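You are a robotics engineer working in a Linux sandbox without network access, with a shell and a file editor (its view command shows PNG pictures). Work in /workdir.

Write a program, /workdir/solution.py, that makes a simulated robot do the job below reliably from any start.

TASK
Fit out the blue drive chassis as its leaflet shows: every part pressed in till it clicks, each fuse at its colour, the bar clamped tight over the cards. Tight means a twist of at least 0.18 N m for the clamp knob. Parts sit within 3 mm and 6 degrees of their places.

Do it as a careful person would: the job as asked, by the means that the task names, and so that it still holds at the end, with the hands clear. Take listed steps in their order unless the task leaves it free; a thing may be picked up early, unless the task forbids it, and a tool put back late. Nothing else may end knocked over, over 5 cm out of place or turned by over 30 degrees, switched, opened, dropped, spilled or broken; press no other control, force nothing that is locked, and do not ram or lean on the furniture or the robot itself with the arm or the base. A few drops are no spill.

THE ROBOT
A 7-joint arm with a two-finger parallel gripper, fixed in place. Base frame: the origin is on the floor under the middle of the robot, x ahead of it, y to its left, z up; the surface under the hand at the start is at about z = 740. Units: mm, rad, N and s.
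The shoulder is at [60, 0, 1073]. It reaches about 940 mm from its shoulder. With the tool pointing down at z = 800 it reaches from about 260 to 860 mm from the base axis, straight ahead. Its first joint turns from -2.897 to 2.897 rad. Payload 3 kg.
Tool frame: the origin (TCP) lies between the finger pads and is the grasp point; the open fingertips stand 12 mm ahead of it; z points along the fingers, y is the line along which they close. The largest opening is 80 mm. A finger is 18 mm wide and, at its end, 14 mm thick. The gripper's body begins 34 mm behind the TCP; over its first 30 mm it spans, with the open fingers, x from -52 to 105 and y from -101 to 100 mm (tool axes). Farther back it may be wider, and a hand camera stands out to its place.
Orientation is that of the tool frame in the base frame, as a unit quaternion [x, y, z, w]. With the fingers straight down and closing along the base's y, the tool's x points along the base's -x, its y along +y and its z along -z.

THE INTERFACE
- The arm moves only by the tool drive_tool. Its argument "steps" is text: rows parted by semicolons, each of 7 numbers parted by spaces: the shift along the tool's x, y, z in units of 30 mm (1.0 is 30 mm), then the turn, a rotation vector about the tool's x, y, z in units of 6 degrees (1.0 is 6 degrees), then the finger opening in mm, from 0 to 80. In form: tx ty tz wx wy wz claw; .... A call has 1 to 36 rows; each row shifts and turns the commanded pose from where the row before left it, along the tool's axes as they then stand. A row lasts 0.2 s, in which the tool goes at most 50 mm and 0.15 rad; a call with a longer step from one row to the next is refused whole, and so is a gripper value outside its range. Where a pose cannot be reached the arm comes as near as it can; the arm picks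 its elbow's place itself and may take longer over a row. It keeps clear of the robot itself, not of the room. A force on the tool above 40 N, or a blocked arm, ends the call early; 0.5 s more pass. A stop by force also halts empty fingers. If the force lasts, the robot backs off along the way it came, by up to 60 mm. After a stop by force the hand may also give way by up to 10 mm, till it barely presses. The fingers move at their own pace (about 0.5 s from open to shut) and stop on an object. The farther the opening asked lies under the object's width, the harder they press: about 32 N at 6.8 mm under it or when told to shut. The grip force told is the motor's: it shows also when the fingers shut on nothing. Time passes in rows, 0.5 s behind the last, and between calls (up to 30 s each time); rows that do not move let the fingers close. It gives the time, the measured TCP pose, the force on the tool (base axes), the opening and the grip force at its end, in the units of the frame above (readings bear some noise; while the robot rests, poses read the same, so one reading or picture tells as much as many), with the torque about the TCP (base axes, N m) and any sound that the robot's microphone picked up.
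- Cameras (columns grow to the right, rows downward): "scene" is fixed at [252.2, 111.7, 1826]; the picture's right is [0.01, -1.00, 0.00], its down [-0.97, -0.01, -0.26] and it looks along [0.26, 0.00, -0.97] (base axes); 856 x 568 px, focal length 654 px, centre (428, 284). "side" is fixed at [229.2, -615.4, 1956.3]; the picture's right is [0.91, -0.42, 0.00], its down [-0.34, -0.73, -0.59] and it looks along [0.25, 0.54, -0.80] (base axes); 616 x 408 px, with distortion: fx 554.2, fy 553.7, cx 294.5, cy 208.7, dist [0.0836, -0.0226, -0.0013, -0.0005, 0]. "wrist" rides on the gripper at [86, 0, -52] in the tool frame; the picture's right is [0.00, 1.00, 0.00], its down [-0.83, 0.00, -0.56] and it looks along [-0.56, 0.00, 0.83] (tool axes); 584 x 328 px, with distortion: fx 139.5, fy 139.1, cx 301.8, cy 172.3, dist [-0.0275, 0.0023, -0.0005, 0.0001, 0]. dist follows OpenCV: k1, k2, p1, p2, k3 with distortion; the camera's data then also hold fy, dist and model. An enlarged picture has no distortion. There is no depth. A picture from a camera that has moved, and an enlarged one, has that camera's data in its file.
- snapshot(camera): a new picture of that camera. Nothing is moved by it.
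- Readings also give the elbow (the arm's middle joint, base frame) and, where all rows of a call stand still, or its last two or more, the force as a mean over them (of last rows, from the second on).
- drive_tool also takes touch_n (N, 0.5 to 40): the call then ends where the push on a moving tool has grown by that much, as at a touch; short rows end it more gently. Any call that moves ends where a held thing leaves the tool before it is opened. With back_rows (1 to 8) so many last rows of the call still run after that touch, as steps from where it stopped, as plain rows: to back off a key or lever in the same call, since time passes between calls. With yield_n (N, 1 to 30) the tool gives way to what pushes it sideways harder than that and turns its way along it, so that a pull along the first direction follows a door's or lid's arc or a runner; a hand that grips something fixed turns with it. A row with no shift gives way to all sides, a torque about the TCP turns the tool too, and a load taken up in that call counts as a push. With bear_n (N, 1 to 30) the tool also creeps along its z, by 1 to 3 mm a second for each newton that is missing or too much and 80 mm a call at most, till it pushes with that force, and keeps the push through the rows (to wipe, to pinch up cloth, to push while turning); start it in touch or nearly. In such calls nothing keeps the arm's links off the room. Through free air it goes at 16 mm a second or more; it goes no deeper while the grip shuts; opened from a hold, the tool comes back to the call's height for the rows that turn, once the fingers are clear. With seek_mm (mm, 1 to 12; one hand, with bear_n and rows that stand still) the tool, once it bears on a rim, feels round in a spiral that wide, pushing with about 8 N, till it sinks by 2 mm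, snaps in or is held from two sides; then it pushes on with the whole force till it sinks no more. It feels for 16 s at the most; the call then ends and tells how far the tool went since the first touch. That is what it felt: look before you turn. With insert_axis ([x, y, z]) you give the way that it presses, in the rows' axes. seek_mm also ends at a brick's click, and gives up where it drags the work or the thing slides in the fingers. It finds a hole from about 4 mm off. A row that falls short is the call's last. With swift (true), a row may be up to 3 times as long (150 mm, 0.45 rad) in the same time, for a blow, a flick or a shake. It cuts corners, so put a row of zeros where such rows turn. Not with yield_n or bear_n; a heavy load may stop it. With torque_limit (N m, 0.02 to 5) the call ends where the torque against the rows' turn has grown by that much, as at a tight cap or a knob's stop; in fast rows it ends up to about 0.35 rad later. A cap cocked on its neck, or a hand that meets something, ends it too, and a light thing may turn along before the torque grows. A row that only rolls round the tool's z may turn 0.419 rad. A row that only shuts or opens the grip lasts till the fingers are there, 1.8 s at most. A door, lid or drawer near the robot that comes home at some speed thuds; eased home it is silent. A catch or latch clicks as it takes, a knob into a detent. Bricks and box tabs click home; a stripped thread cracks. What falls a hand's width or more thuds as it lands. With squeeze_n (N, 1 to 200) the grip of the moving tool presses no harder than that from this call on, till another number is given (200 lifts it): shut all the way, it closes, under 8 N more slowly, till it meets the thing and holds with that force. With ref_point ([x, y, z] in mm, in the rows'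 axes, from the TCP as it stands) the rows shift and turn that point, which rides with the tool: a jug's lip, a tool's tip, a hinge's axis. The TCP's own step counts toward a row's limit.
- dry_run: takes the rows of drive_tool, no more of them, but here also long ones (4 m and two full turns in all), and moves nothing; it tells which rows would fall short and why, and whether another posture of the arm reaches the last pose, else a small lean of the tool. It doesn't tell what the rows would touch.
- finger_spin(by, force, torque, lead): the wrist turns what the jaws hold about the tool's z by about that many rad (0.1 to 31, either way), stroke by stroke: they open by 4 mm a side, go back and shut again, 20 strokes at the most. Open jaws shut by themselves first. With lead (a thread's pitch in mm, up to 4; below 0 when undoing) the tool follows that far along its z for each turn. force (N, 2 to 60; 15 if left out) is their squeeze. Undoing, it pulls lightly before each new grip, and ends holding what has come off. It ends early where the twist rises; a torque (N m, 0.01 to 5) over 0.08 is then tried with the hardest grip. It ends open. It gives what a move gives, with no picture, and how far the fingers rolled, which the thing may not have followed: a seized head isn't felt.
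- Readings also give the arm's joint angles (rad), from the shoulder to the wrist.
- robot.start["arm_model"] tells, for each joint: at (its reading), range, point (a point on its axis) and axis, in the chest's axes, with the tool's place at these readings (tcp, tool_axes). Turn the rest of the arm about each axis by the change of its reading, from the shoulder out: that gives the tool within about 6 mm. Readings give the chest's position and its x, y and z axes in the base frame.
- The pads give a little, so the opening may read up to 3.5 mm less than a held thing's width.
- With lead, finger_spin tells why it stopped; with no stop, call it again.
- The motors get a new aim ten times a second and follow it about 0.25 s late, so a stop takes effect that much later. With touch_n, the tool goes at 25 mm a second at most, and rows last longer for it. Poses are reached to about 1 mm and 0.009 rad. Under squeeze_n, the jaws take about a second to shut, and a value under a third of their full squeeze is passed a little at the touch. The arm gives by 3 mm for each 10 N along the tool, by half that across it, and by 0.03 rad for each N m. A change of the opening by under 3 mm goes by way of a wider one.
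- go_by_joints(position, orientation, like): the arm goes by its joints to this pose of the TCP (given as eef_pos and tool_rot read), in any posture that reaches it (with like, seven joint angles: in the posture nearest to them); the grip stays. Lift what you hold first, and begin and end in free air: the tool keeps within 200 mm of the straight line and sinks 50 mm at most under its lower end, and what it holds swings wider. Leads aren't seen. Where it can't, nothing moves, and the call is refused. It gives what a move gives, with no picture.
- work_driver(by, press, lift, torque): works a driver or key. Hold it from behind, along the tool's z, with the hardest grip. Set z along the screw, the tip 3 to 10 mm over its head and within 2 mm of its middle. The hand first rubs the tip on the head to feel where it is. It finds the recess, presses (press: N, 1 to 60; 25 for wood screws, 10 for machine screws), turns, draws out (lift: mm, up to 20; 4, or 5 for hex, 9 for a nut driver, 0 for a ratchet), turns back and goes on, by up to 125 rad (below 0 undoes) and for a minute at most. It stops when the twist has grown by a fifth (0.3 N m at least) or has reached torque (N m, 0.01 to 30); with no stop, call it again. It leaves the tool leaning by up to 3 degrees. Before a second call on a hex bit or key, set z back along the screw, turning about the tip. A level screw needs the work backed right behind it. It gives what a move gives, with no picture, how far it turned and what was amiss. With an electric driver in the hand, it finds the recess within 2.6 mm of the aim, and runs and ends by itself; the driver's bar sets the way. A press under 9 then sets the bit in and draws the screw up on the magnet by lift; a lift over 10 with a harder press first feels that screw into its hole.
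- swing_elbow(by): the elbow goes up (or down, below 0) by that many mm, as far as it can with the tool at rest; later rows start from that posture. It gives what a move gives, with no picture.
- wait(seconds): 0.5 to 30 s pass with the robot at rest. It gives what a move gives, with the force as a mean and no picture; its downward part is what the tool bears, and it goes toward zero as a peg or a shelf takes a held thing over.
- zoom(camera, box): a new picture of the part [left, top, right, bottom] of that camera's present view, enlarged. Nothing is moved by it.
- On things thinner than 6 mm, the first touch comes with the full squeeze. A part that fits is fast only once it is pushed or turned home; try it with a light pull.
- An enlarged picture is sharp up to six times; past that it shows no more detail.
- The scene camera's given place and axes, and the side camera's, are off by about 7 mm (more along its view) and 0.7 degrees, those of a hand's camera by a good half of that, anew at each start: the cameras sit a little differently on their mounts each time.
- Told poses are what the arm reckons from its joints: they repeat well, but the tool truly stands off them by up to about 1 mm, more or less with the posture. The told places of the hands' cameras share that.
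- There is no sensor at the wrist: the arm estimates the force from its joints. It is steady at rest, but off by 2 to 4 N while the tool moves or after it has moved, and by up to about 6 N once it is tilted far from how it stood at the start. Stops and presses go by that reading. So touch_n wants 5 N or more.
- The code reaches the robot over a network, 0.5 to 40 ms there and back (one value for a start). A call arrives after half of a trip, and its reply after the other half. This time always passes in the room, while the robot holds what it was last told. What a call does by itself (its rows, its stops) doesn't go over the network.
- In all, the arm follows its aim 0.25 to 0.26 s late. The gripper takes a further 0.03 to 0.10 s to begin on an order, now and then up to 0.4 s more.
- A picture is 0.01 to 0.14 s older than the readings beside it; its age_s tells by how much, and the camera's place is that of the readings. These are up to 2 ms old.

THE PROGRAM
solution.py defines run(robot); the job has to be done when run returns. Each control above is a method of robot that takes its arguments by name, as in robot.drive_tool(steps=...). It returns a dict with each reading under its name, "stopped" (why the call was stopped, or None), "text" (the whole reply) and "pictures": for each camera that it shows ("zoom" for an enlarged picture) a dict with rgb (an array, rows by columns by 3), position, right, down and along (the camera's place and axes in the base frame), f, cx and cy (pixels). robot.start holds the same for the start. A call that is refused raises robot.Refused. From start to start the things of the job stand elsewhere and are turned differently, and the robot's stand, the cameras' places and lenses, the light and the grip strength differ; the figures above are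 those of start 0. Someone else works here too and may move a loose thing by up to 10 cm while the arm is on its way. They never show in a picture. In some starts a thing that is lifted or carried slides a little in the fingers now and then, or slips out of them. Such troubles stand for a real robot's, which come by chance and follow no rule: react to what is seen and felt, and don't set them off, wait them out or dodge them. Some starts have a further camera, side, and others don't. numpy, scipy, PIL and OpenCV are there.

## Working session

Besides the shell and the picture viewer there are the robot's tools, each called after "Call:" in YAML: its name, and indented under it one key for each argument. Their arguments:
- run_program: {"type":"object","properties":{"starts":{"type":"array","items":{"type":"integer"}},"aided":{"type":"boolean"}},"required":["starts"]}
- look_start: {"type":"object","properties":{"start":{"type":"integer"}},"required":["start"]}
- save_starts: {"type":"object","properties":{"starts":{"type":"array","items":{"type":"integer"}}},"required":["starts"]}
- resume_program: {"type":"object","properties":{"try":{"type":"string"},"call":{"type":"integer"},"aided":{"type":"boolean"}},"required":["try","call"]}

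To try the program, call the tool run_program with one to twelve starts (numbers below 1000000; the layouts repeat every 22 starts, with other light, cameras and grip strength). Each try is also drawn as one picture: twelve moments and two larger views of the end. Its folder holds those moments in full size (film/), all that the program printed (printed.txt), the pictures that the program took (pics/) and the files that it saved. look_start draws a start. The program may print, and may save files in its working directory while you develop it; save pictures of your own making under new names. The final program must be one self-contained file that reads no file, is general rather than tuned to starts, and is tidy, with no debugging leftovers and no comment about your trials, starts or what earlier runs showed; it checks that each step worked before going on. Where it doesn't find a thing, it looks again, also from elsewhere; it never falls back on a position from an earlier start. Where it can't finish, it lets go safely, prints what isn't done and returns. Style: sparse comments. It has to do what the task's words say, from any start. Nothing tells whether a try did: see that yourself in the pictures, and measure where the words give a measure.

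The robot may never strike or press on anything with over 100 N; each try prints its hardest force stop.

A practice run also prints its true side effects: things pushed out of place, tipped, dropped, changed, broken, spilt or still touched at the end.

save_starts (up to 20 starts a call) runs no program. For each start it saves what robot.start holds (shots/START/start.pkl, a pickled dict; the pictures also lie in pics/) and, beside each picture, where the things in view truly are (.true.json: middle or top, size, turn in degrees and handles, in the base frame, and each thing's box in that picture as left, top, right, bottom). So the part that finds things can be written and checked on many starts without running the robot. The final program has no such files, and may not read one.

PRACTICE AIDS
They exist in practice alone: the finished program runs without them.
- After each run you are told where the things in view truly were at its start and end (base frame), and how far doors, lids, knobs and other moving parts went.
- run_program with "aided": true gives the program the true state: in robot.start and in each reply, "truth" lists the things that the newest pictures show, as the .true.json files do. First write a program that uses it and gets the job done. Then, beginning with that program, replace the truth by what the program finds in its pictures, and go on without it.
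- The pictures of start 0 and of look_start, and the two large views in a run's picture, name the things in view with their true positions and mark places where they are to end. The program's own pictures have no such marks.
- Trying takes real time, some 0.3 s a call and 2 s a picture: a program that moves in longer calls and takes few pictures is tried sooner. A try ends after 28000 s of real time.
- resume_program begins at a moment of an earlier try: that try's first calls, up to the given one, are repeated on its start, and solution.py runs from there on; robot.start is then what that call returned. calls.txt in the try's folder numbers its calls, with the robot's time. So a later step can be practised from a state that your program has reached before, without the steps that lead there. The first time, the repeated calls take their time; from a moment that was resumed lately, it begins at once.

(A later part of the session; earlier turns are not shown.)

```bash
cd /workdir; cat src/50_arm.py src/55_scene.py src/45_ground.py
```

```text
# ---------------------------------------------------------------- the arm

class Linkage:
    """The arm's joints, to foresee what it can reach and where its links will be."""

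    def __init__(self, start):
        model = start["arm_model"]
        chest = pose(np.transpose(start["chest axes"]), start["chest position"])
        self.rest = np.array(model["at"])
        self.low, self.high = np.transpose(model["range"])
        self.points = apply(chest, model["point"])
        self.axes = unit(np.array(model["axis"]) @ chest[:3, :3].T)
        self.tool = chest @ pose(Rotation.from_matrix(np.transpose(model["tool_axes"])).as_matrix(), model["tcp"])
        wrist = apply(inv(self.tool), self.points[5])
        self.wrist_depth, self.wrist_radius = -wrist[2], norm(wrist[:2])
        stretched = [self.forward(np.r_[self.rest[:3], bend, self.rest[4:]])[1] for bend in np.arange(.2, .9, .05)]
        self.reach = max(norm(points[5] - points[1]) for points in stretched)

    def slack(self, tools):
        """How much reach the arm has to spare, at best, in poses in the base frame."""
        way = apply(tools, -self.wrist_depth * Z) - self.points[1]
        along = (way * tools[:, :3, 2]).sum(1)
        return self.reach - np.hypot(along, np.sqrt((way ** 2).sum(1) - along ** 2) - self.wrist_radius)

    def forward(self, joints):
        turns = Rotation.from_rotvec(self.axes * (joints - self.rest)[:, None]).as_matrix()
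        links = pose(turns, self.points - np.einsum("nij,nj->ni", turns, self.points))
        for i in range(1, 7):
            links[i] = links[i - 1] @ links[i]
        points = np.einsum("nij,nj->ni", links[:, :3, :3], self.points) + links[:, :3, 3]
        return links[6] @ self.tool, points, np.einsum("nij,nj->ni", links[:, :3, :3], self.axes)

    def elbow_up(self, target):
        """Rough joint angles for a pose in the base frame."""
        azimuth, middle = np.arctan2(target[1, 3], target[0, 3]), (self.low[6] + self.high[6]) / 2
        roll = middle + wrap(azimuth - np.radians(bearing(target)[1]) - middle)
        return np.array([azimuth, .5, 0, 1.7, 0, .9, roll])

    def yaw_between(self, joints, start, target):
        """About how many degrees to turn from start to target, so that the last joint keeps off its stops."""
        first, last = self.elbow_up(start), self.elbow_up(target)
        return np.degrees(joints[6] + last[0] - first[0] - last[6])

    def solve(self, target, joints=None, rounds=12):
        """Joint angles for a pose in the base frame, or None; with no joints given, elbow up."""
        centring = .3 if joints is None else 0
        if joints is None:
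            joints, rounds = self.elbow_up(target), 30
        for _ in range(rounds):
            tool, points, axes = self.forward(joints)
            error = np.r_[(target - tool)[:3, 3] / 300, untwist(target @ inv(tool))[3:]]
            if norm(error) < .002:
                return joints
            rates = np.vstack([np.cross(axes, tool[:3, 3] - points).T / 300, axes.T])
            back = rates.T @ inv(rates @ rates.T + 1e-3 * np.eye(6))
            wish = np.array([0, 0, -centring * joints[2], 0, 0, 0, 0])
            step = back @ error + min(1, 20 * norm(error)) * (wish - back @ rates @ wish)
            joints = joints + step * min(1, .4 / abs(step).max())
            joints = np.clip(joints, self.low + (.08, .08, .08, .42, .08, .1, .1), self.high - .1)
        return None

    def balls(self, joints):
        """Centres and radii of spheres round the wrist and the forearm."""
        _, points, axes = self.forward(joints)
        places = [(0, 0, 62), (90, 0, 60), (85, 90, 52), (70, 170, 55), (0, 260, 68)]
        return [(points[5] + side * axes[5] - back * axes[4], radius) for side, back, radius in places]


def bearing(T):
    """A tool pose as its swing away from straight down and its yaw in degrees."""
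    tilt = swing(-Z, T[:3, 2])
    return tilt, heading(-(spin(-tilt) @ T)[:3, 0])


def between(A, B, mm=42., degrees=7.5, about=0.):
    """Poses from A (left out) to B, a row apart at the most, turning the way round that is nearest to about."""
    (tilt_a, yaw_a), (tilt_b, yaw_b) = bearing(A), bearing(B)
    yaw = about + (yaw_b - yaw_a - about + 180) % 360 - 180
    way = (B - A)[:3, 3]
    count = int(max(norm(way) / mm, (abs(yaw) + np.degrees(norm(tilt_b - tilt_a))) / degrees)) + 1
    return [shift(*(A[:3, 3] + t * way)) @ spin(tilt_a + t * (tilt_b - tilt_a)) @ turn(Z, yaw_a + t * yaw) @ DOWN
            for t in np.arange(1, count + 1) / count]


class Arm:
    """Drives the robot in the chassis frame and keeps track of the commanded pose."""

    def __init__(self, robot):
        self.robot, self.reading = robot, robot.start
        self.linkage = Linkage(robot.start)
        self.camera = Picture(robot.start["pictures"]["wrist"])
        self.frame, self.lens = np.eye(4), np.eye(4)
        self.aim = self.tool
        self.mount = inv(self.tool) @ self.camera.told
        self.opening = self.width
        self.snapped, self.popped = False, False

    @property
    def tool(self):
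        rotation = Rotation.from_quat(self.reading["tool_rot"]).as_matrix()
        return inv(self.frame) @ pose(rotation, self.reading["eef_pos"])

    @property
    def width(self):
        return self.reading["gripper_width"]

    @property
    def force(self):
        return np.array(self.reading["ft_force"])

    @property
    def joints(self):
        return np.array(self.reading["joint angles"])

    def set_frame(self, frame, lens):
        self.aim = inv(frame) @ self.frame @ self.aim
        self.frame, self.lens = frame, lens

    def take(self, reply):
        self.reading = reply
        self.snapped |= any(sound in reply["text"] for sound in ("snap", "click"))
        self.popped |= "pop" in reply["text"]
        extra = [l for l in reply["text"].split("\n") if not l.startswith(("time_s", "eef_pos", "tool_rot", "ft_", "mean force", "gripper_", "joint", "elbow", "chest"))]  #dbg
        LOG.append(f"{reply['time_s']} {self.tool[:3, 3]} tilt {np.degrees(bearing(self.tool)[0][:2])} yaw {bearing(self.tool)[1]:.1f} err {(self.tool - self.aim)[:3, 3]} F {reply['ft_force']} Tz {reply['ft_torque'][2]} w {self.width} {reply['gripper_force']} q {reply['joint angles']} {' '.join(extra)}")  #dbg
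        return reply["stopped"]

    def drive(self, path, **options):
        """Goes through the poses, one row each, and tells why it stopped early, if it did."""
        for first in range(0, len(path), 36):
            start, rows = self.aim, []
            for target in path[first:first + 36]:
                step = untwist(inv(self.aim) @ target)
                rows.append([*step[:3] / 30, *np.degrees(step[3:]) / 6, self.opening])
                self.aim = target
            steps = ";".join(" ".join(f"{value:.5f}" for value in row) for row in rows)
            try:
                stopped = self.take(self.robot.drive_tool(steps=steps, **options))
            except self.robot.Refused as refusal:
                self.aim = start
                raise Trouble(f"a move was refused ({refusal})")
            if not stopped and "out of reach" in self.reading["text"] and self.miss(self.aim) > 3:
                stopped = "stopped at the end of its reach"
            if stopped:
                way = unit((self.aim - start)[:3, 3])
                on_line = shift(*way * (way @ (self.tool - self.aim)[:3, 3])) @ self.aim
                self.aim = on_line if "row's line" in stopped and np.allclose(start[:3, :3], self.aim[:3, :3]) else self.tool
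                return stopped
        return None

    def miss(self, target):
        """How far the tool is from a pose; a degree counts as a mm."""
        way = untwist(inv(target) @ self.tool)
        return norm(np.r_[way[:3], np.degrees(way[3:])])

    def resync(self):
        """In free air, draws the reckoned command towards the measured pose, allowing for friction."""
        way = untwist(inv(self.aim) @ self.tool)
        self.aim = self.aim @ twist(np.r_[.35 * way[:3], unit(way[3:]) * max(0, norm(way[3:]) - .009)])

    def raise_elbow(self):
        if abs(self.joints[2]) > .3:
            with suppress(self.robot.Refused):
                self.take(self.robot.swing_elbow(by=150))

    def turn_shoulder(self):
        """Takes up the usual posture for the present pose; the arm is less exact in its mirror image."""
        goal = self.frame @ self.aim
        like = self.linkage.solve(goal)
        if like is not None:
            with suppress(self.robot.Refused):
                orientation = Rotation.from_matrix(goal[:3, :3]).as_quat().tolist()
                if self.take(self.robot.go_by_joints(position=goal[:3, 3].tolist(), orientation=orientation, like=like.tolist())):
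                    self.aim = self.tool

    def move(self, target, mm=42., **options):
        return self.drive(between(self.aim, target, mm), **options)

    def nudge(self, way, mm=42., **options):
        return self.move(shift(*way) @ self.aim, mm, **options)

    def grip(self, opening, **options):
        self.opening = float(np.clip(opening, 0, 80))
        return self.drive([self.aim] * 2, **options)

    def settle(self, target, tip=(0, 0, 0), within=.3, degrees=.5):
        """Brings a point of the tool exactly to its place, against the joints' friction."""
        for _ in range(7):
            miss = apply(target, tip) - apply(self.tool, tip)
            twisted = untwist(inv(self.tool) @ target)[3:]
            straight = np.degrees(norm(twisted)) < degrees
            if norm(miss * (1, 1, .5)) < within and straight or norm((self.tool - self.aim)[:3, 3]) > 3:
                return
            turned = self.aim if straight else self.aim @ shift(*tip) @ spin(.6 * twisted) @ inv(shift(*tip))
            if self.move(shift(*.6 * miss * min(1, 5 / norm(miss))) @ turned):
                return

    def photograph(self, point, zoom):
        """An enlarged picture of the hand camera, round a point."""
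        self.camera.T = self.tool @ self.mount @ self.lens
        half = self.camera.size / 2 / zoom
        middle = np.clip(self.camera.project(np.asarray(point, float)), half, self.camera.size - half)
        box = [round(float(value), 1) for value in (*middle - half, *middle + half)]
        picture = Picture(self.robot.zoom(camera="wrist", box=box)["pictures"]["zoom"])
        picture.T = inv(self.frame) @ picture.told @ self.lens
        picture.tool = picture.T @ inv(self.mount @ self.lens)
        picture.hand = finger_shape(round(self.width)).placed(picture.tool) + PALM.placed(picture.tool)[:1]
        picture.number = len(SHOTS); SHOTS.append((picture.told, picture.T, picture.tool, self.width))  #dbg
        return picture


# ---------------------------------------------------------------- what is known of the table

def over_chassis(point):
    return CHASSIS.solids[2].outside(point * (1, 1, 0) + 6 * Z) < -2


class Scene:
    """Fixtures, parts and clutter. Until they have been seen, generous bounds stand for them."""

    def __init__(self):
        self.fixtures = {"chassis": (CHASSIS, np.eye(4)), "wall": (WALL, np.eye(4)),
                         "leaflet": (LEAFLET, shift(100)), "other leaflet": (LEAFLET, shift(100, -690))}
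        self.parts, self.pictures, self.blanks = [], [], []
        self.clutter = np.full(Ground.SIZE, 95, np.float32)
        self.grounds = {}

    def place_of(self, name):
        return self.fixtures[name][1] if name in self.fixtures else None

    def loose(self, kind=None):
        return [part for part in self.parts if not part.fitted and kind in (None, part.kind)]

    def doubt(self, part):
        """Notes that a part may have moved, which puts the pictures out of date."""
        part.doubted, self.pictures = True, []

    def solids(self, *without):
        things = [*self.fixtures.values(), *((p.kind.shape, p.T) for p in self.parts if p not in without and p.grasp is None)]
        return [solid for shape, T in things for solid in shape.placed(T)]

    def around(self, point, *without, radius=170):
        """The solids that may hide something at the point."""
        return [solid for solid in self.solids(*without) if solid.outside(point) < radius]

    def ground(self, *without):
        solids = self.solids(*without)
        key = (sum(solid.corners.sum() for solid in solids), len(solids), self.clutter.sum())
        if key not in self.grounds:
            self.grounds = dict([*self.grounds.items()][-2:] + [(key, Ground(solids, self.clutter))])
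        return self.grounds[key]

    def floors(self, kind, point):
        """The levels at which a part near the point may rest."""
        if over_chassis(point):
            highest = self.ground().under(point + grid(-12, 13, -12, 13, 6)).max()
            return list(np.arange(BOARD_TOP, max(highest, SOCKET_TOP) + 1, 5.3))
        floors = [0]
        for name, level in (("tray", TRAY_TOP), ("rack", RACK_TOP)):
            if name in self.fixtures:
                shape, T = self.fixtures[name]
                if shape.placed(T)[0].outside(point * (1, 1, 0) + 3 * Z) < 8:
                    floors += [level, max(level - (4 if kind is KNOB else kind.sink), 0)]
        return floors

    def in_tray(self, part):
        """Whether a part reaches down into a pocket of the tray."""
        tray, points = self.place_of("tray"), apply(part.T, part.kind.shape.corners)
        return tray is not None and TRAY.placed(tray)[0].outside(points).min() < -4

    def overlap(self, part):
        """How deep a part's body would reach into something else."""
        points = apply(part.T, part.kind.shape.solids[0].skin(5))
        return -min([points[:, 2].min()] + [solid.outside(points).min() for solid in self.around(part.middle, part, radius=40)])

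    def in_sight(self, eyes, point):
        """For each eye, the share of a small disc round the point that it sees."""
        solids = self.around(point, *(part for part in self.parts if norm(part.middle - point) < 15))
        spots = point + np.column_stack([ring(0, 0, 8, 6), np.full(6, 3)])
        return np.mean([first_hit(solids, spot, np.reshape(eyes, (-1, 3)) - spot) > 1 for spot in spots], 0)

    def views(self, point, most, least_scale=0.):
        """The closest pictures that show a point from different sides."""
        pictures = [p for p in self.pictures if p.scale(point) >= least_scale and p.shows(point, 20)]
        pictures.sort(key=lambda p: -p.scale(point))
        chosen = []
        for picture, share in zip(pictures, self.in_sight([p.eye for p in pictures], point)):
            apart = all(norm(swing(unit(picture.eye - point), unit(other.eye - point))) > .22 for other in chosen)
            if apart and share > .3 and first_hit(picture.hand, picture.eye, (point - picture.eye)[None])[0] > 1:
                chosen.append(picture)
        return chosen[:most]

    def find_fixtures(self):
        pictures, walls = self.pictures, CHASSIS.solids

        def settle_on(name, shape, guesses, least):
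            T = max(guesses, key=lambda T: agreement(shape, [T] * len(pictures), pictures, walls))
            T, poses = fit(shape, T, pictures, (4, 4, .5, .003, .003, .03), (4, 3, 2, 1.5, 1), walls)
            note(name, untwist(T) * (1, 1, 1, 57, 57, 57), agreement(shape, poses, pictures, walls))  #dbg
            if agreement(shape, poses, pictures, walls) > least:
                self.fixtures[name] = (shape, T)

        for name, shape, x, ys in (("leaflet", LEAFLET, 125, (-30, 30)), ("other leaflet", LEAFLET, 125, (-750, -690)),
                                   ("plates", PLATES, 0, (-540, -500))):
            seeing = [p for p in pictures if len(visible_edges(shape, shift(x, ys[1]), p, walls)[0]) > 60]
            guesses = [slide_onto(shape, shift(x, y), p, 35, walls) for p in seeing for y in ys]
            settle_on(name, shape, guesses + [shift(x, ys[1])], .45)
        tray = spot_flat(TRAY, TRAY_TOP, pictures, grid(-260, 240, -520, 420, 2), range(0, 360, 3))
        settle_on("tray", TRAY, [tray], .4)

    def spot_rack(self):
        """The rack's rough place, by its row of card handles."""
        pictures, area = self.pictures, grid(-400, 290, -520, 440, 2)
        depths = [depth_image(picture, self.solids()) for picture in pictures]
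        handles = hull(pictures, [p.mask("red", "blue") for p in pictures], depths, area + 82 * Z)[0] ** 3

        def template(yaw, step):
            x, y, _ = np.moveaxis(grid(-90, 91, -90, 91, step) @ turn(Z, yaw)[:3, :3], -1, 0)
            return (abs(x) < 20) * (abs(y) < 70) * (abs((y + 15) % RACK_PITCH - 15) < 6) - .3 * (abs(x) < 32) * (abs(y) < 80)

        return best_match(handles.astype(np.float32), template, area, range(-90, 90, 2))[1]

    def candidates(self, colour, near=None, radius=150):
        """Points at which a part of this colour may lie, the likeliest first."""
        area = grid(-420, 280, -520, 440, 3) if near is None else grid(-radius, radius, -radius, radius, 3) + near * (1, 1, 0)
        solids = self.solids()
        depths = [depth_image(picture, solids) for picture in self.pictures]
        found = blobs(colour, self.pictures, depths, area.astype(np.float32), range(4, 40 if near is None else 61, 7))
        leaflet = LEAFLET.placed(self.place_of("leaflet"))[0]

        def unlikely(point):
            return leaflet.outside(point) < 7 or any(norm(point - blank) < 15 for blank in self.blanks)

        found.sort(key=lambda blob: -blob[0] * (.3 if unlikely(blob[1]) else 1))
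        return [point for _, point in found if min(solid.outside(point) for solid in solids) > -1]


# ---------------------------------------------------------------- free room

BATCH = 1000


def in_batches(function, poses):
    """The function's results for many poses, a few at a time to spare memory."""
    return np.concatenate([function(poses[first:first + BATCH]) for first in range(0, max(len(poses), 1), BATCH)])


class Ground:
    """A height map of what stands on the table, one cell to the mm, with widened copies."""
    CORNER, SIZE = np.array([-520, -720]), (960, 1360)
    MARGINS = (0, 1, 2, 3, 5, 8, 12)

    def __init__(self, solids, clutter=None):
        self.height = np.zeros(self.SIZE, np.float32) if clutter is None else clutter.copy()
        for solid in solids:
            self.raise_to(solid)

    def raise_to(self, solid):
        low = np.maximum(np.floor(solid.corners.min(0)[:2] - self.CORNER), 0).astype(int)
        high = np.minimum(np.ceil(solid.corners.max(0)[:2] - self.CORNER) + 1, self.SIZE).astype(int)
        if (high <= low).any():
            return
        x, y = np.ogrid[low[0]:high[0], low[1]:high[1]]
        top, bottom = np.inf, -np.inf
        for (nx, ny, nz), offset in zip(solid.normals, solid.offsets):
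            level = (offset + .01 - nx * (x + self.CORNER[0]) - ny * (y + self.CORNER[1])) / (nz or 1e-9)
            top, bottom = (np.minimum(top, level), bottom) if nz >= 0 else (top, np.maximum(bottom, level))
        window = self.height[low[0]:high[0], low[1]:high[1]]
        np.maximum(window, np.where(top >= bottom, top, 0), out=window, casting="unsafe")

    @cached_property
    def widened(self):
        maps, current = {0: self.height}, self.height
        for radius in range(1, self.MARGINS[-1] + 1):
            form = cv2.MORPH_RECT if radius % 5 in (2, 4) else cv2.MORPH_CROSS
            current = cv2.dilate(current, cv2.getStructuringElement(form, (3, 3)))
            if radius in self.MARGINS:
                maps[radius] = current
        return maps

    def cells(self, points):
        index = np.clip((points[..., :2] - self.CORNER + .5).astype(int), 0, np.subtract(self.SIZE, 1))
        return index[..., 0] * self.SIZE[1] + index[..., 1]

    def under(self, points, margin=0):
        return (self.widened[margin] if margin else self.height).take(self.cells(points))

    def room(self, tools, skin, headroom):
        """For each pose, the widest margin that the skin's points keep; -1 where they touch."""
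        if len(tools) > BATCH:
            return in_batches(lambda some: self.room(some, skin, headroom), tools)
        points = apply(tools, skin)
        cells, levels = self.cells(points), points[..., 2]
        room, clear = np.full(len(points), -1), np.arange(len(points))
        for margin in self.MARGINS:
            gaps = levels[clear] - self.widened[margin].take(cells[clear])
            clear = clear[gaps.min(-1) >= headroom(margin)]
            room[clear] = margin
        return room

    def finger_room(self, tools, opening):
        return self.room(tools, finger_skin(round(opening)), lambda margin: .6)

    def palm_room(self, tools):
        return self.room(tools, palm_skin(16), lambda margin: margin)

    def clears_palm(self, tool):
        """A finer check of one pose, which does not miss thin things such as the studs."""
        points = apply(tool, palm_skin(3))
        return (points[:, 2] - self.under(points, 1)).min() > 1

    def hand_room(self, tools, opening, load=None):
        points = np.vstack([palm_skin(16), finger_skin(round(opening))] + ([] if load is None else [load]))
        return self.room(tools, points, lambda margin: margin)

    def misses_ball(self, centre, radius):
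        points = grid(-radius, radius, -radius, radius, 8).reshape(-1, 3) + centre
        spare = radius ** 2 - ((points - centre) ** 2).sum(1)
        return (self.under(points, 5) < centre[2] - np.sqrt(np.maximum(spare, 0)))[spare > 0].all()


@lru_cache(None)
def finger_skin(opening):
    solids = finger_shape(opening).solids
    return np.concatenate([solid.skin(step) for solid, step in zip(solids, (4.5, 9) * 2)])


@lru_cache(None)
def palm_skin(step):
    points = np.concatenate([solid.skin(step) for solid in PALM.solids[:-1]] + [PALM.solids[-1].skin(16)])
    return points[(np.array([solid.outside(points) for solid in PALM.solids]) > -1).all(0)]
```

```bash
cd /workdir; cat src/60_cell.py src/65_finder.py
```

```text
# ---------------------------------------------------------------- getting about and looking

class Cell:
    """The arm in its surroundings: safe ways and good views."""

    def __init__(self, robot):
        self.arm = Arm(robot)
        self.scene = Scene()
        self.load = None

    def can_hold(self, tool, ground, joints=None):
        """Joint angles at which the arm reaches the pose with its palm and links clear, or None."""
        joints = self.arm.linkage.solve(self.arm.frame @ tool, joints) if ground.clears_palm(tool) else None
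        if joints is not None:
            back = inv(self.arm.frame)
            if all(ground.misses_ball(apply(back, centre), radius) for centre, radius in self.arm.linkage.balls(joints)):
                return joints
        return None

    def can_follow(self, path, ground):
        joints = self.arm.joints
        for tool in path:
            solved = self.can_hold(tool, ground, joints)
            if solved is None and norm((tool - self.arm.aim)[:3, 3]) > 60:
                return False
            joints = joints if solved is None else solved
        return True

    def routes(self, target, ground, width):
        """Clear ways to the target, the lowest and straightest first: the rows up, and the rest."""
        arm, start = self.arm, self.arm.aim
        load = None if self.load is None else apply(inv(self.load.grasp), self.load.kind.skin)
        lowest, yaw = min(start[2, 3], target[2, 3]), arm.linkage.yaw_between(arm.joints, arm.frame @ start, arm.frame @ target)
        for detour, level in product((None, -40, -160), np.arange(lowest, max(lowest + 1, 360), 20)):
            first, last = (shift(z=max(0, level - T[2, 3])) @ T for T in (start, target))
            corners = [first, *(shift(min(0, detour - T[0, 3])) @ T for T in (first, last) if detour), last]
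            legs = list(zip(corners, corners[1:], (0, yaw, 0) if detour else (yaw,)))
            swept = [T for a, b, about in legs for T in between(a, b, 20, 8, about)]
            if ground.hand_room(np.array([first] + swept), width, load).min() >= 12:
                cross = [T for a, b, about in legs for T in between(a, b, about=about)]
                sink = [last] + between(last, target, 30) if level > target[2, 3] + 1 else []
                yield between(start, first) if level > start[2, 3] + 1 else [], cross + sink

    def travel(self, target, opening=None):
        """Goes to the target, by way of free air if the shoulder has to be turned back."""
        self.cross(target, opening)
        if abs(self.arm.joints[2]) > 1.3:
            note("mirrored")  #dbg
            self.cross(shift(-140, 0, 290) @ turn(Z, bearing(target)[1]) @ DOWN)
            self.arm.turn_shoulder()
            self.cross(target)

    def cross(self, target, opening=None):
        """Rises, crosses clear of everything and comes down to the target."""
        arm, ground = self.arm, self.scene.ground()
        opening = arm.opening if opening is None else opening
        fallback = None
        for rise, rest in islice(self.routes(target, ground, opening if self.load is None else arm.width), 0, None, 4):
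            if self.can_follow((rise + rest)[::-2][::-1], ground):
                break
            fallback = fallback or (rise, rest)
        else:
            if fallback is None or self.can_hold(target, ground) is None:
                raise Trouble("there was no free way to a place")
            rise, rest = fallback
            note("fallback route")  #dbg
        if opening != arm.opening:
            self.follow(rise)
            rise, arm.opening = [], opening
        self.follow(rise + rise[-1:] + rest + [target] * 2)
        if 4 < arm.miss(target) < 20:
            arm.aim = arm.tool
            self.follow(between(arm.aim, target) + [target] * 2)
        if arm.miss(target) > 8:
            arm.aim = arm.tool
            raise Trouble("the arm fell short of a place")
        arm.raise_elbow()

    def follow(self, path):
        stopped = self.arm.drive(path)
        self.check_load()
        if stopped:
            raise Trouble(f"the arm was {stopped}")
        self.arm.resync()

    def holds(self):
        return self.load is not None and self.arm.width > min(self.load.kind.size) - 4

    def check_load(self):
        if self.load is not None and not self.holds():
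            raise Trouble(f"the {self.load.kind.name} slipped out of the fingers")

    def camera_pose(self, eye, rotation):
        tool = rotation.copy()
        tool[:3, 3] = eye - tool[:3, :3] @ self.arm.mount[:3, 3]
        return tool

    def viewpoints(self, point, distance, earlier, yaws):
        """Tool poses from which the hand camera sees the point, the best first."""
        ground, options = self.scene.ground(), []
        here, (_, yaw_now) = self.arm.aim[:3, 3], bearing(self.arm.aim)
        backs = np.array([(x, y, np.sin(elevation)) for elevation, count in ((1.54, 1), (1.26, 8), (1, 12), (.77, 12))
                          for x, y in ring(0, 0, np.cos(elevation), count)])
        for back, share in zip(backs, self.scene.in_sight(point + distance * backs, point)):
            novelty = min([.6] + [norm(swing(back, unit(eye - point))) for eye in earlier])
            cost = -150 * share - 230 * novelty - 29 * np.arcsin(back[2])
            for yaw in yaws:
                upright = turn(Z, yaw) @ DOWN
                tilt = swing(upright[:3, :3] @ (-.31, 0, .95), -back)
                tilt *= max(0, 1 - .36 / norm(tilt))
                tool = self.camera_pose(point + distance * back, spin(tilt) @ upright)
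                options.append((cost + 60 * norm(tilt) + .1 * abs(yaw - yaw_now) + .03 * norm(tool[:3, 3] - here), tool))
        for _, tool in sorted(options, key=lambda option: option[0]):
            if ground.hand_room(tool[None], 80)[0] >= 12 and self.can_hold(tool, ground) is not None:
                yield tool

    def look(self, point, distance=230, zoom=4, earlier=(), yaws=range(-90, 151, 30)):
        """A picture of the point, from another side than the earlier eyes."""
        for _, tool in zip(range(4), self.viewpoints(point, distance, earlier, yaws)):
            with suppress(Trouble):
                self.travel(tool, 80)
                self.scene.pictures.append(self.arm.photograph(point, zoom))
                return self.scene.pictures[-1]
        return None

    def views(self, point, count=3, distance=230, zoom=4):
        """Close pictures of a point from several sides; takes those that are missing."""
        tried = []
        while len(tried) <= count:
            found = self.scene.views(point, count, 95 * zoom / distance)
            picture = len(found) < count and self.look(point, distance, zoom, tried + [p.eye for p in found])
            if not picture:
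                break
            tried.append(picture.eye)
        return self.scene.views(point, count)

    def find_chassis(self):
        """Finds the chassis and calibrates the hand camera on it."""
        arm = self.arm
        level = grid(-200, 1100, -1100, 1100, 6, 755)
        pictures = [Picture(data) for data in arm.robot.start["pictures"].values()]
        _, rough = max((spot_chassis(p, level, range(-90, 91, 5)) for p in pictures), key=lambda match: match[0])
        arm.set_frame(rough @ shift(z=-15), arm.lens)
        views = [((-190, 0, 330), 0, 0 * X, 2.5), ((-70, -200, 250), 90, 0 * X, 4), ((-140, -80, 230), 0, 25 * X, 4),
                 ((-210, 0, 210), 0, -25 * Y, 4), ((-140, 80, 230), 0, -25 * X, 4), ((-100, 160, 250), -70, 0 * X, 4)]
        pictures, pads = [], apply(inv(arm.mount), 9 * X)
        for eye, yaw, tilt, zoom in views:
            try:
                self.travel(self.camera_pose(eye, spin(np.radians(tilt)) @ turn(Z, yaw) @ DOWN), 80)
            except Trouble:
                continue
            picture = arm.photograph((-20, eye[1] / 6, 20), zoom)
            found = np.eye(4)
            if not pictures:
                score, found = spot_chassis(picture, grid(-250, 250, -300, 300, 2.5, 15), range(-12, 13))
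                note("chassis", score, untwist(found))  #dbg
                found = found @ shift(z=-15)
            found = slide_onto(CHASSIS, found, picture, 12)
            found, _ = fit(CHASSIS, found, [picture], (5, 5, 5, .01, .01, .03), (4, 3, 2, 1.5))
            note("view", untwist(found) * (1, 1, 1, 57, 57, 57), support(CHASSIS, found, picture).mean())  #dbg
            picture.T = inv(found) @ picture.T
            pictures.append(picture)
            arm.set_frame(*calibrate(pictures, arm.frame, arm.lens, pads))
        if len(pictures) < 4 or agreement(CHASSIS, [np.eye(4)] * len(pictures), pictures) < .3:
            raise Trouble("the chassis was not found")
        arm.grip(20)
        aside = finger_offset(arm.photograph(arm.tool[:3, 3], 2.6), arm.width)
        arm.set_frame(*calibrate(pictures, arm.frame, arm.lens @ shift(-aside), pads, pinned=True))
        note("frame", untwist(arm.frame) * (1, 1, 1, 57.3, 57.3, 57.3), "lens", untwist(arm.lens) * (1, 1, 1, 57, 57, 57), "aside", aside)  #dbg
        self.scene.pictures = pictures


# ---------------------------------------------------------------- keeping track of the parts

class Finder:
    """Keeps the scene's list of parts true."""
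    SURVEY = ((-240, 310), (-240, 90), (-240, -130), (-240, -350), (-60, -390), (110, -360),
              (80, -170), (-60, -170), (-60, 180), (-50, 360), (90, 250))
    SURE, LIKELY, OWN_SIDE = .62, .4, -410

    def __init__(self, cell):
        self.cell, self.scene = cell, cell.scene

    def survey(self):
        for x, y in self.SURVEY:
            self.cell.look(np.array([x, y, 0.]), 390, 2.4, yaws=[0])
        return list(self.scene.pictures)

    def take_stock(self):
        scene = self.scene
        overview = self.survey()
        scene.find_fixtures()
        self.find_cards()
        scene.clutter = clutter_map(overview, scene.solids(), scene.clutter)
        if self.find_bar():
            scene.fixtures["rests"] = (RESTS, scene.parts[-1].T)
        self.search(SMALL_PARTS)
        scene.clutter = clutter_map(overview, scene.solids(), scene.clutter)

    def missing(self, kind):
        return sum(wanted is kind for wanted, _ in SEATS) - sum(part.kind is kind for part in self.scene.parts)

    def add(self, part):
        note("found", part.kind.name, part.middle, "up", part.T[2, :3], "yaw", heading(part.T[:3, 0]), "merit", part.merit)  #dbg
        self.scene.parts.append(part)
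        return part

    def find_cards(self):
        """Finds the cards, which lean a little in their slots, and the rack by them."""
        rack, foot = self.scene.spot_rack(), shift(z=-76)
        slots = [shift(0, k * RACK_PITCH, RACK_CARD_TOP) for k in range(-2, 3)]
        views = self.cell.views(apply(rack, 60 * Z), 3, 280, 3)
        cards = [Part(AXIS_CARD, rack @ slot) for slot in slots]
        for reach in (7, 2):
            for i, slot in enumerate(slots):
                others = RACK.placed(rack) + [solid for card in cards if card is not cards[i] for solid in card.solids]
                top = apply(rack @ slot, -5 * Z)[None]
                kind = max(CARDS, key=lambda kind: sum(p.read(p.mask(kind.colours[0]), top)[0] for p in views))
                guesses = [slide_onto(kind.shape, rack @ slot @ foot @ turn(X, angle) @ inv(foot), picture, reach, others)
                           for angle in (-2.2, 2.2) for picture in views]
                tries = [refine(kind, T, views, others, (1.5, 1.5, .7, .02, .01, .03), (2, 1.2, .8)) for T in guesses]
                cards[i] = max(tries + [cards[i]], key=lambda card: card.merit)
            off = np.median([untwist(inv(rack @ slot @ foot) @ card.T @ foot) for card, slot in zip(cards, slots)], 0)
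            rack = rack @ twist(off * (1, 1, 0, 0, 0, 1))
        self.scene.fixtures["rack"] = (RACK, rack)
        self.accept(cards, .2)

    def find_bar(self):
        scene, area = self.scene, grid(-420, 280, -520, 440, 2)
        for level in (20, 8):
            T = spot_flat(BAR.shape, level, scene.pictures, area, range(0, 180, 2))
            T, _ = fit(BAR.shape, T, scene.pictures, (5, 5, 6, .03, .04, .03), (4, 3, 2, 1.5), scene.solids())
            if self.confirm(Part(BAR, T)):
                return True
        return False

    def confirm(self, guess):
        """Adds a part that stands about where it was thought to."""
        views = self.cell.views(guess.middle, 3, *((270, 2.6) if guess.kind is BAR else ()))
        part = views and refine(guess.kind, guess.T, views, self.scene.around(guess.middle))
        note("confirm", guess.kind.name, guess.middle, part and part.merit)  #dbg
        return part and part.merit > (self.SURE if part.kind in SMALL_PARTS else self.LIKELY) and self.add(part)

    def examine(self, point, kinds):
        """The part that best explains close pictures of a point."""
        scene, best = self.scene, None
        for count in (3, 5):
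            views = self.cell.views(point, count)
            if not views:
                break
            tries = [locate(kind, point, views, scene.around(point), scene.floors(kind, point)) for kind in kinds]
            tries += [(refine(best.kind, best.T, views, scene.around(point)), 0)] if best else []
            for part, _ in tries:
                part.merit -= .08 * np.clip(scene.overlap(part) - 2, 0, 6)
            best, lead = max(tries, key=lambda found: found[0].merit)
            note("examine", point, [(p.kind.name, round(p.merit, 2), round(l, 2)) for p, l in tries], [v.number for v in views])  #dbg
            if best.merit < .2 or best.merit > self.SURE and lead > .03:
                break
            point = best.middle
        return best

    def search(self, kinds, near=None):
        """Examines the spots of the right colours until no part of these kinds is missing."""
        for colour in dict.fromkeys(kind.colours[0] for kind in kinds):
            rivals = [kind for kind in SMALL_PARTS + CARDS if kind.colours[0] == colour]
            wanted, reserve = [kind for kind in kinds if kind in rivals], []
            spots = self.scene.candidates(colour, near)[:sum(map(self.missing, rivals)) + 5]
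            note("spots", colour, [p.round().astype(int).tolist() for p in spots])  #dbg
            for point in spots:
                if any(map(self.missing, wanted)) and self.is_new(point):
                    part = self.examine(point, rivals)
                    if part and part.merit > self.SURE:
                        self.accept([part])
                    elif part and part.merit > self.LIKELY and part.middle[1] > self.OWN_SIDE:
                        reserve.append(part)
                    else:
                        self.scene.blanks.append(point)
            self.accept(sorted(reserve, key=lambda part: -part.merit))

    def is_new(self, point):
        return all(part.solids[0].outside(point) > 2 for part in self.scene.parts)

    def accept(self, parts, least=0.):
        for part in parts:
            if part and part.merit > least and self.missing(part.kind) and self.is_new(part.middle):
                self.add(part)

    def refresh(self, kind, seat):
        """Looks again at the parts in doubt, in the seat for lost ones, and all over if none of the kind is at hand."""
        scene = self.scene
        for part in scene.loose():
            if part.doubted:
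                self.find_again(part)
        lost = [other for other in SMALL_PARTS if self.missing(other)]
        if lost and kind in CLICKING:
            self.accept([self.examine(apply(seat, kind.middle), lost)], self.LIKELY)
        if not scene.loose(kind):
            scene.pictures = []
            overview = self.survey()
            self.find(kind)
            scene.clutter = clutter_map(overview, scene.solids(), scene.clutter)

    def find_again(self, part):
        """Looks for a part where it was last known, then round about."""
        kind, point = part.kind, part.middle
        self.scene.parts.remove(part)
        missing = self.missing(kind)
        if (part.merit or kind is BAR) and self.confirm(part):
            return
        found = kind is not BAR and self.examine(point, [kind])
        self.accept([found], self.SURE)
        if self.missing(kind) == missing:
            eyes = []
            for _ in range(4):
                picture = self.cell.look(point * (1, 1, 0), 340, 1.9, eyes)
                eyes += [picture.eye] if picture else []
            self.find(kind, point)
            self.accept([found], self.LIKELY)

    def find(self, kind, near=None):
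        if kind is BAR:
            self.find_bar()
        else:
            self.search([kind], near)
```

```bash
cd /workdir; cat src/70_planner.py
```

```text
# ---------------------------------------------------------------- choosing grasps and places

STEEPEST, DETOUR, KNOB_OPENING = 56, 9., 37
PROUD = {BLOCK: 7.5, KNOB: 5.5}


@dataclass
class Grasps:
    """Tool poses in a part's frame, the width that each must span, and the risk in each."""
    poses: np.ndarray
    widths: np.ndarray
    risks: np.ndarray

    def __getitem__(self, which):
        return Grasps(self.poses[which], self.widths[which], self.risks[which])

    def thinned(self):
        """The indices of a few of the best grasps from each direction."""
        families = {}
        for i in np.argsort(self.risks):
            families.setdefault(tuple(self.poses[i, :3, :3].round(2).ravel()), []).append(i)
        return np.array([i for members in families.values() for i in members[:7:3]][:600])


def fouls_hand(kind, span, grasps):
    across, along, ahead = np.moveaxis(apply(inv(grasps), kind.skin[::2]), -1, 0)
    fingers = (abs(across) < 10) & (abs(along) > span / 2 + .5) & (ahead < 13)
    return (fingers | (abs(across) < 25) & (ahead < -30)).any(1)


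@lru_cache(None)
def grasps_of(kind):
    """All the ways to have both pads on the body and nothing else against the hand."""
    pad = grid(-8, 9, -5, 11, 1).reshape(-1, 3)[:, (0, 2, 1)]
    offsets = np.array([shift(x, 0, z) for x in range(-10, 11, 2) for z in range(-22, 3)])
    holds = np.concatenate([turn(Y, angle) @ DOWN @ offsets for angle in range(-180, 180, 5)])
    x, _, z = np.moveaxis(apply(holds, pad).astype(np.float32), -1, 0)
    (length, width, height), overall = kind.size, -kind.shape.corners[:, 2].min()
    sides = [(shift(*kind.middle), 9 if kind.round else length, height, width, 0)]
    if not kind.round and kind is not BAR:
        sides.append((shift(*kind.middle) @ turn(Z, 90), width, height, length, 2.5))
    if kind in SMALL_PARTS and not kind.round:
        sides.append((shift(z=-overall / 2) @ turn(X, 90), length, width, overall, 5))
    rows = []
    for side, (frame, breadth, depth, span, risk) in enumerate(sides):
        touching = (abs(x) <= breadth / 2) & (abs(z) <= depth / 2)
        area = touching.sum(1) + 1e-3
        risks = risk + 2 * np.maximum(min(200, .9 * area.max()) / area - 1, 0)
        risks += .2 * abs((x * touching).sum(1) / area) + .02 * abs(holds[:, 0, 3])
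        firm = (area > 35) & ((side < 2) | (np.hypot(abs(x) - 5, z).min(1) < .8))
        poses, risks = frame @ holds[firm], risks[firm]
        clear = ~in_batches(partial(fouls_hand, kind, span), poses)
        rows += [(turn(Z, yaw) @ poses[clear] @ turn(Z, roll), np.full(clear.sum(), span), risks[clear])
                 for yaw in range(0, 180 if kind.round else 1, 36) for roll in (0, 180)]
    return Grasps(*(np.concatenate(column) for column in zip(*rows)))


def spans(part, tools):
    """How wide the fingers have to be to pass the body."""
    x, y, z = np.moveaxis(apply(inv(tools) @ part.T, part.kind.shape.solids[0].skin(5)), -1, 0)
    return 2 * (abs(y) * ((abs(x) < 12) & (z < 15))).max(-1)


def steepness(tools):
    return 180 - lean(tools)


def approach(tool):
    """The way up and out of a grasp, between the pads."""
    return unit(Z - tool[2, 1] * tool[:3, 1])


@dataclass
class Plan:
    """Place is the part's pose where it is let go; pick is the tool's pose where it is taken."""
    cost: float
    index: int
    place: np.ndarray
    home: bool
    grasp: np.ndarray = None
    pick: np.ndarray = None
    span: float = 0.
    opening: float = 0.


class Planner:
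    """Finds the safest way to a seat: straight there, or by way of a rest for a better grasp."""

    def __init__(self, cell):
        self.cell, self.scene = cell, cell.scene
        self.least = {}

    def hazard(self, ground, tools, openings, care=1.):
        """For each tool pose, the risk of touching something or falling short, and the fingers' spare room."""
        slack = self.cell.arm.linkage.slack(self.cell.arm.frame @ tools)
        room, risk = np.full(len(tools), -1), np.full(len(tools), np.inf)
        for opening in np.unique(openings.round()):
            same = (openings.round() == opening) & (slack > 3)
            room[same] = ground.finger_room(tools[same], opening)
        palm = ground.palm_room(tools[room >= 0])
        risk[room >= 0] = np.where(palm < 1, np.inf, np.interp(palm, Ground.MARGINS, (0, 12, 6, 3, 1.2, .4, 0)))
        risk += care * np.interp(room, Ground.MARGINS, (7, 4, 2, 1.2, .5, .2, 0)) + np.interp(slack, (3, 10, 30), (4, 1, 0))
        return risk, room

    def free_spots(self, ground, near):
        room = cv2.distanceTransform((ground.height < 1).astype(np.uint8), cv2.DIST_L2, 3)
        points = grid(-330, -140, -300, 300, 10).reshape(-1, 3)
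        merit = np.minimum(room.take(ground.cells(points)), 110) - .06 * norm(points - near, axis=1)
        for _ in range(3):
            spot = points[merit.argmax()]
            merit[norm(points - spot, axis=1) < 70] = -np.inf
            yield spot

    def holders(self, part):
        """Empty places that keep a part upright, as poses of its body's bottom."""
        tray, rack = self.scene.place_of("tray"), self.scene.place_of("rack")
        places = []
        if part.kind in FUSES and tray is not None:
            places = [tray @ shift(x, y, TRAY_TOP) for x, y in TRAY_POCKETS]
        if part.kind in CARDS and rack is not None:
            places = [rack @ shift(0, k * RACK_PITCH, RACK_CARD_TOP - part.kind.size[2]) for k in range(-2, 3)]
        others = [solid for other in self.scene.parts if other is not part for solid in other.solids]
        return [T for T in places if all(solid.outside(T[:3, 3]) > 12 for solid in others)]

    def rests(self, part, ground):
        """Poses in which to set a part down for another grasp, and what each costs."""
        kind, rests = part.kind, []
        for holder, yaw in product(self.holders(part), (0, 180)):
            for angle in (0, 5, -5, 9, -9, 13, -13) if kind in FUSES else (0,):
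                T = holder @ turn(Z, yaw) @ shift(z=.08 * abs(angle)) @ turn(X, angle) @ shift(z=kind.size[2])
                rests.append((T, DETOUR + (angle / 8) ** 2))
        ways = [(Z, 1 if kind.steady else 5, kind.steady), (-Z, 6, 0)]
        ways += [(up, 3.5, 12) for up in (Y, -Y)] + [(up, 4, 6) for up in (X, -X)]
        spots = list(self.free_spots(ground, part.middle))
        for up, detours, slack in [] if kind in CARDS and rests else ways:
            leans = [(X, 0)] + [(axis, share * slack) for axis in (X, Y) for share in (-1, -.5, .5, 1) if slack]
            for axis, angle in leans:
                T = turn(axis, angle) @ upright_on(up) @ shift(*-kind.middle)
                T = shift(z=-apply(T, kind.shape.corners)[:, 2].min()) @ T
                cost = detours * DETOUR + 2.5 * (angle / (slack or 1)) ** 2
                rests += [(shift(*spot) @ turn(Z, yaw) @ T, cost + .3 * rank)
                          for rank, spot in enumerate(spots) for yaw in range(0, 360, 30)]
        return (np.array(column) for column in zip(*rests))

    def can_right(self, kind, T, ground):
        """Whether the hand would have room for the steep grasp that stands the part up from this pose."""
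        tool = shift(*apply(T, kind.middle) * (1, 1, 0) + 17 * Z) @ turn(Z, heading(T[:3, 2])) @ turn(Y, 46) @ DOWN
        return abs(T[2, 2]) > .8 or (ground.hand_room(shift(z=6) @ tool[None], 40)[0] >= 3
                                     and self.cell.can_hold(tool, ground) is not None)

    def pair(self, kind, grasps, places, costs, ground, home, usable, bound=99.):
        """The best of the grasps with the best of the places, if they cost less than the bound."""
        raised = shift(z=PROUD.get(kind, 4.) if home else 0) @ places
        tilts = np.degrees(np.arccos(np.clip(-places[:, 2, :3] @ grasps.poses[:, :3, 2].T, -1, 1)))
        i, j = np.nonzero(tilts < STEEPEST)
        palms = apply(grasps.poses, PALM.corners[:40])
        above = np.einsum("nk,npk->np", raised[i, 2, :3], palms[j]).min(1) + raised[i, 2, 3] > 1
        i, j = i[above], j[above]
        floors = costs[i] + grasps.risks[j] + (tilts[i, j] / (10 if home else 35)) ** 2
        order, best = np.argsort(floors)[:30000], None
        for first in range(0, len(order), 600):
            batch = order[first:first + 600]
            if floors[batch[0]] > bound:
                break
            tools = raised[i[batch]] @ grasps.poses[j[batch]]
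            totals = floors[batch] + self.hazard(ground, tools, grasps.widths[j[batch]] + 2.4, .4 if home else 1)[0]
            totals += abs(np.arctan2(tools[:, 1, 0], -tools[:, 0, 0])) / (1 if home else 7)
            for k in np.argsort(totals)[:60]:
                place, index = places[i[batch[k]]], j[batch[k]]
                if totals[k] < bound and usable(index) and self.cell.can_hold(tools[k], ground) is not None:
                    if self.can_right(kind, place, ground):
                        best, bound = Plan(totals[k], index, place, home, grasps.poses[index]), totals[k]
        return best

    def homeward(self, kind, seat, grasps, ground, usable):
        """The best way into the seat; its cost is counted from that of the ideal grasp."""
        period = 36 if kind.round else 180 if kind.symmetric else 360
        seats = np.array([seat @ turn(Z, yaw) for yaw in range(0, 360, period)])
        key = seat.tobytes()
        if key not in self.least:
            ideal = self.pair(kind, grasps_of(kind), seats[:1], np.zeros(1), ground, True, lambda index: True)
            self.least[key] = ideal.cost if ideal else 0
        return self.pair(kind, grasps, seats, np.full(len(seats), -self.least[key]), ground, True, usable)

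    def place(self, part, seat, grasps, usable=lambda index: True):
        """The best of the grasps, and where to let go with it."""
        ground = self.scene.ground(part)
        plan = None if seat is None else self.homeward(part.kind, seat, grasps, ground, usable)
        if plan is None or plan.cost > DETOUR + grasps.risks.min():
            few = grasps.thinned()
            detour = self.pair(part.kind, grasps[few], *self.rests(part, ground), ground, False,
                               lambda index: usable(few[index]), plan.cost if plan else 99)
            if detour:
                plan, detour.index = detour, few[detour.index]
        return plan

    def stroke(self, knob, seat):
        """The hold on a knob at the start of a stroke, as upright as reach allows, and the stroke's angle."""
        ground, yaws = self.scene.ground(knob), np.arange(150, -151, -6)
        for tilt in (0, 12, 20, 28, 36):
            level = 6 * np.cos(np.radians(tilt)) + 9 * np.sin(np.radians(tilt)) - 13
            holds = np.array([shift(z=level) @ turn(Z, yaw) @ turn(Y, -tilt) @ DOWN @ shift(z=-6) for yaw in yaws])
            risks, _ = self.hazard(ground, seat @ holds, np.full(len(yaws), KNOB_OPENING))
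            joints = [self.cell.can_hold(tool, ground) for tool in shift(z=24) @ seat @ holds]
            risks += [np.inf if angles is None or abs(angles[6]) > 2.6 else .3 * abs(angles[6]) for angles in joints]
            for sweep in (156, 120, 96):
                worst = np.lib.stride_tricks.sliding_window_view(risks, sweep // 6 + 1).max(1)
                if worst.min() < 9:
                    note("stroke plan", tilt, sweep, yaws[worst.argmin()], worst.min())  #dbg
                    return holds[worst.argmin()], sweep
        raise Trouble("a knob was out of reach for turning")

    def plan(self, part, seat, turns=(0,), shunned=()):
        """How to take a part and where to let it go. The closing fingers may level it, or turn it by these angles."""
        ground = self.scene.ground(part)
        up = np.eye(3)[abs(part.T[2, :3]).argmax()]
        levelling = swing(part.T[:3, :3] @ up * np.sign(part.T[2, :3] @ up), Z)
        if part.kind in FUSES and self.scene.in_tray(part) and norm(levelling) > .17:
            # Set fully upright, a fuse that has sunk into a pocket would be wedged there.
            levelling = .07 * unit(levelling)
        rows = []
        for nudge in [np.radians(angle) * Z for angle in turns] + [levelling] * int(norm(levelling) > .03):
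            nudged, grasps = shift(*part.middle) @ spin(nudge) @ shift(*-part.middle) @ part.T, grasps_of(part.kind)
            grasps = grasps[grasps.poses[:, :3, 2] @ nudged[2, :3] < -np.cos(np.radians(STEEPEST))]
            grasps = grasps[ground.under(apply(nudged @ grasps.poses, 12 * Z)) < apply(nudged @ grasps.poses, 12 * Z)[:, 2]]
            tools = nudged @ grasps.poses
            widths = in_batches(partial(spans, part), tools) if nudge.any() else grasps.widths
            risks, room = self.hazard(ground, tools, widths + 3)
            risks += grasps.risks + (steepness(tools) / 35) ** 2 + 12 * norm(nudge) + 15 * abs(tools[:, 2, 1])
            for tool in shunned:
                risks += 8 * (abs(tools - tool)[:, :3, :3].max((1, 2)) < .2) * (norm((tools - tool)[:, :3, 3], axis=1) < 12)
            columns = grasps.poses, grasps.widths, risks, tools, widths + 3 + np.clip(room, 0, 9)
            rows.append([column[np.isfinite(risks)] for column in columns])
        *columns, tools, openings = (np.concatenate(column) for column in zip(*rows))

        @lru_cache(None)
        def usable(i):
            way_in = np.array([shift(*approach(tools[i]) * back) @ tools[i] for back in (6, 15, 30)])
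            return ground.finger_room(way_in, openings[i]).min() >= 0 and self.cell.can_hold(tools[i], ground) is not None

        plan = self.place(part, seat, Grasps(*columns), usable) if len(tools) else None
        if plan:
            plan.pick, plan.span, plan.opening = tools[plan.index], columns[1][plan.index], openings[plan.index]
        return plan
```

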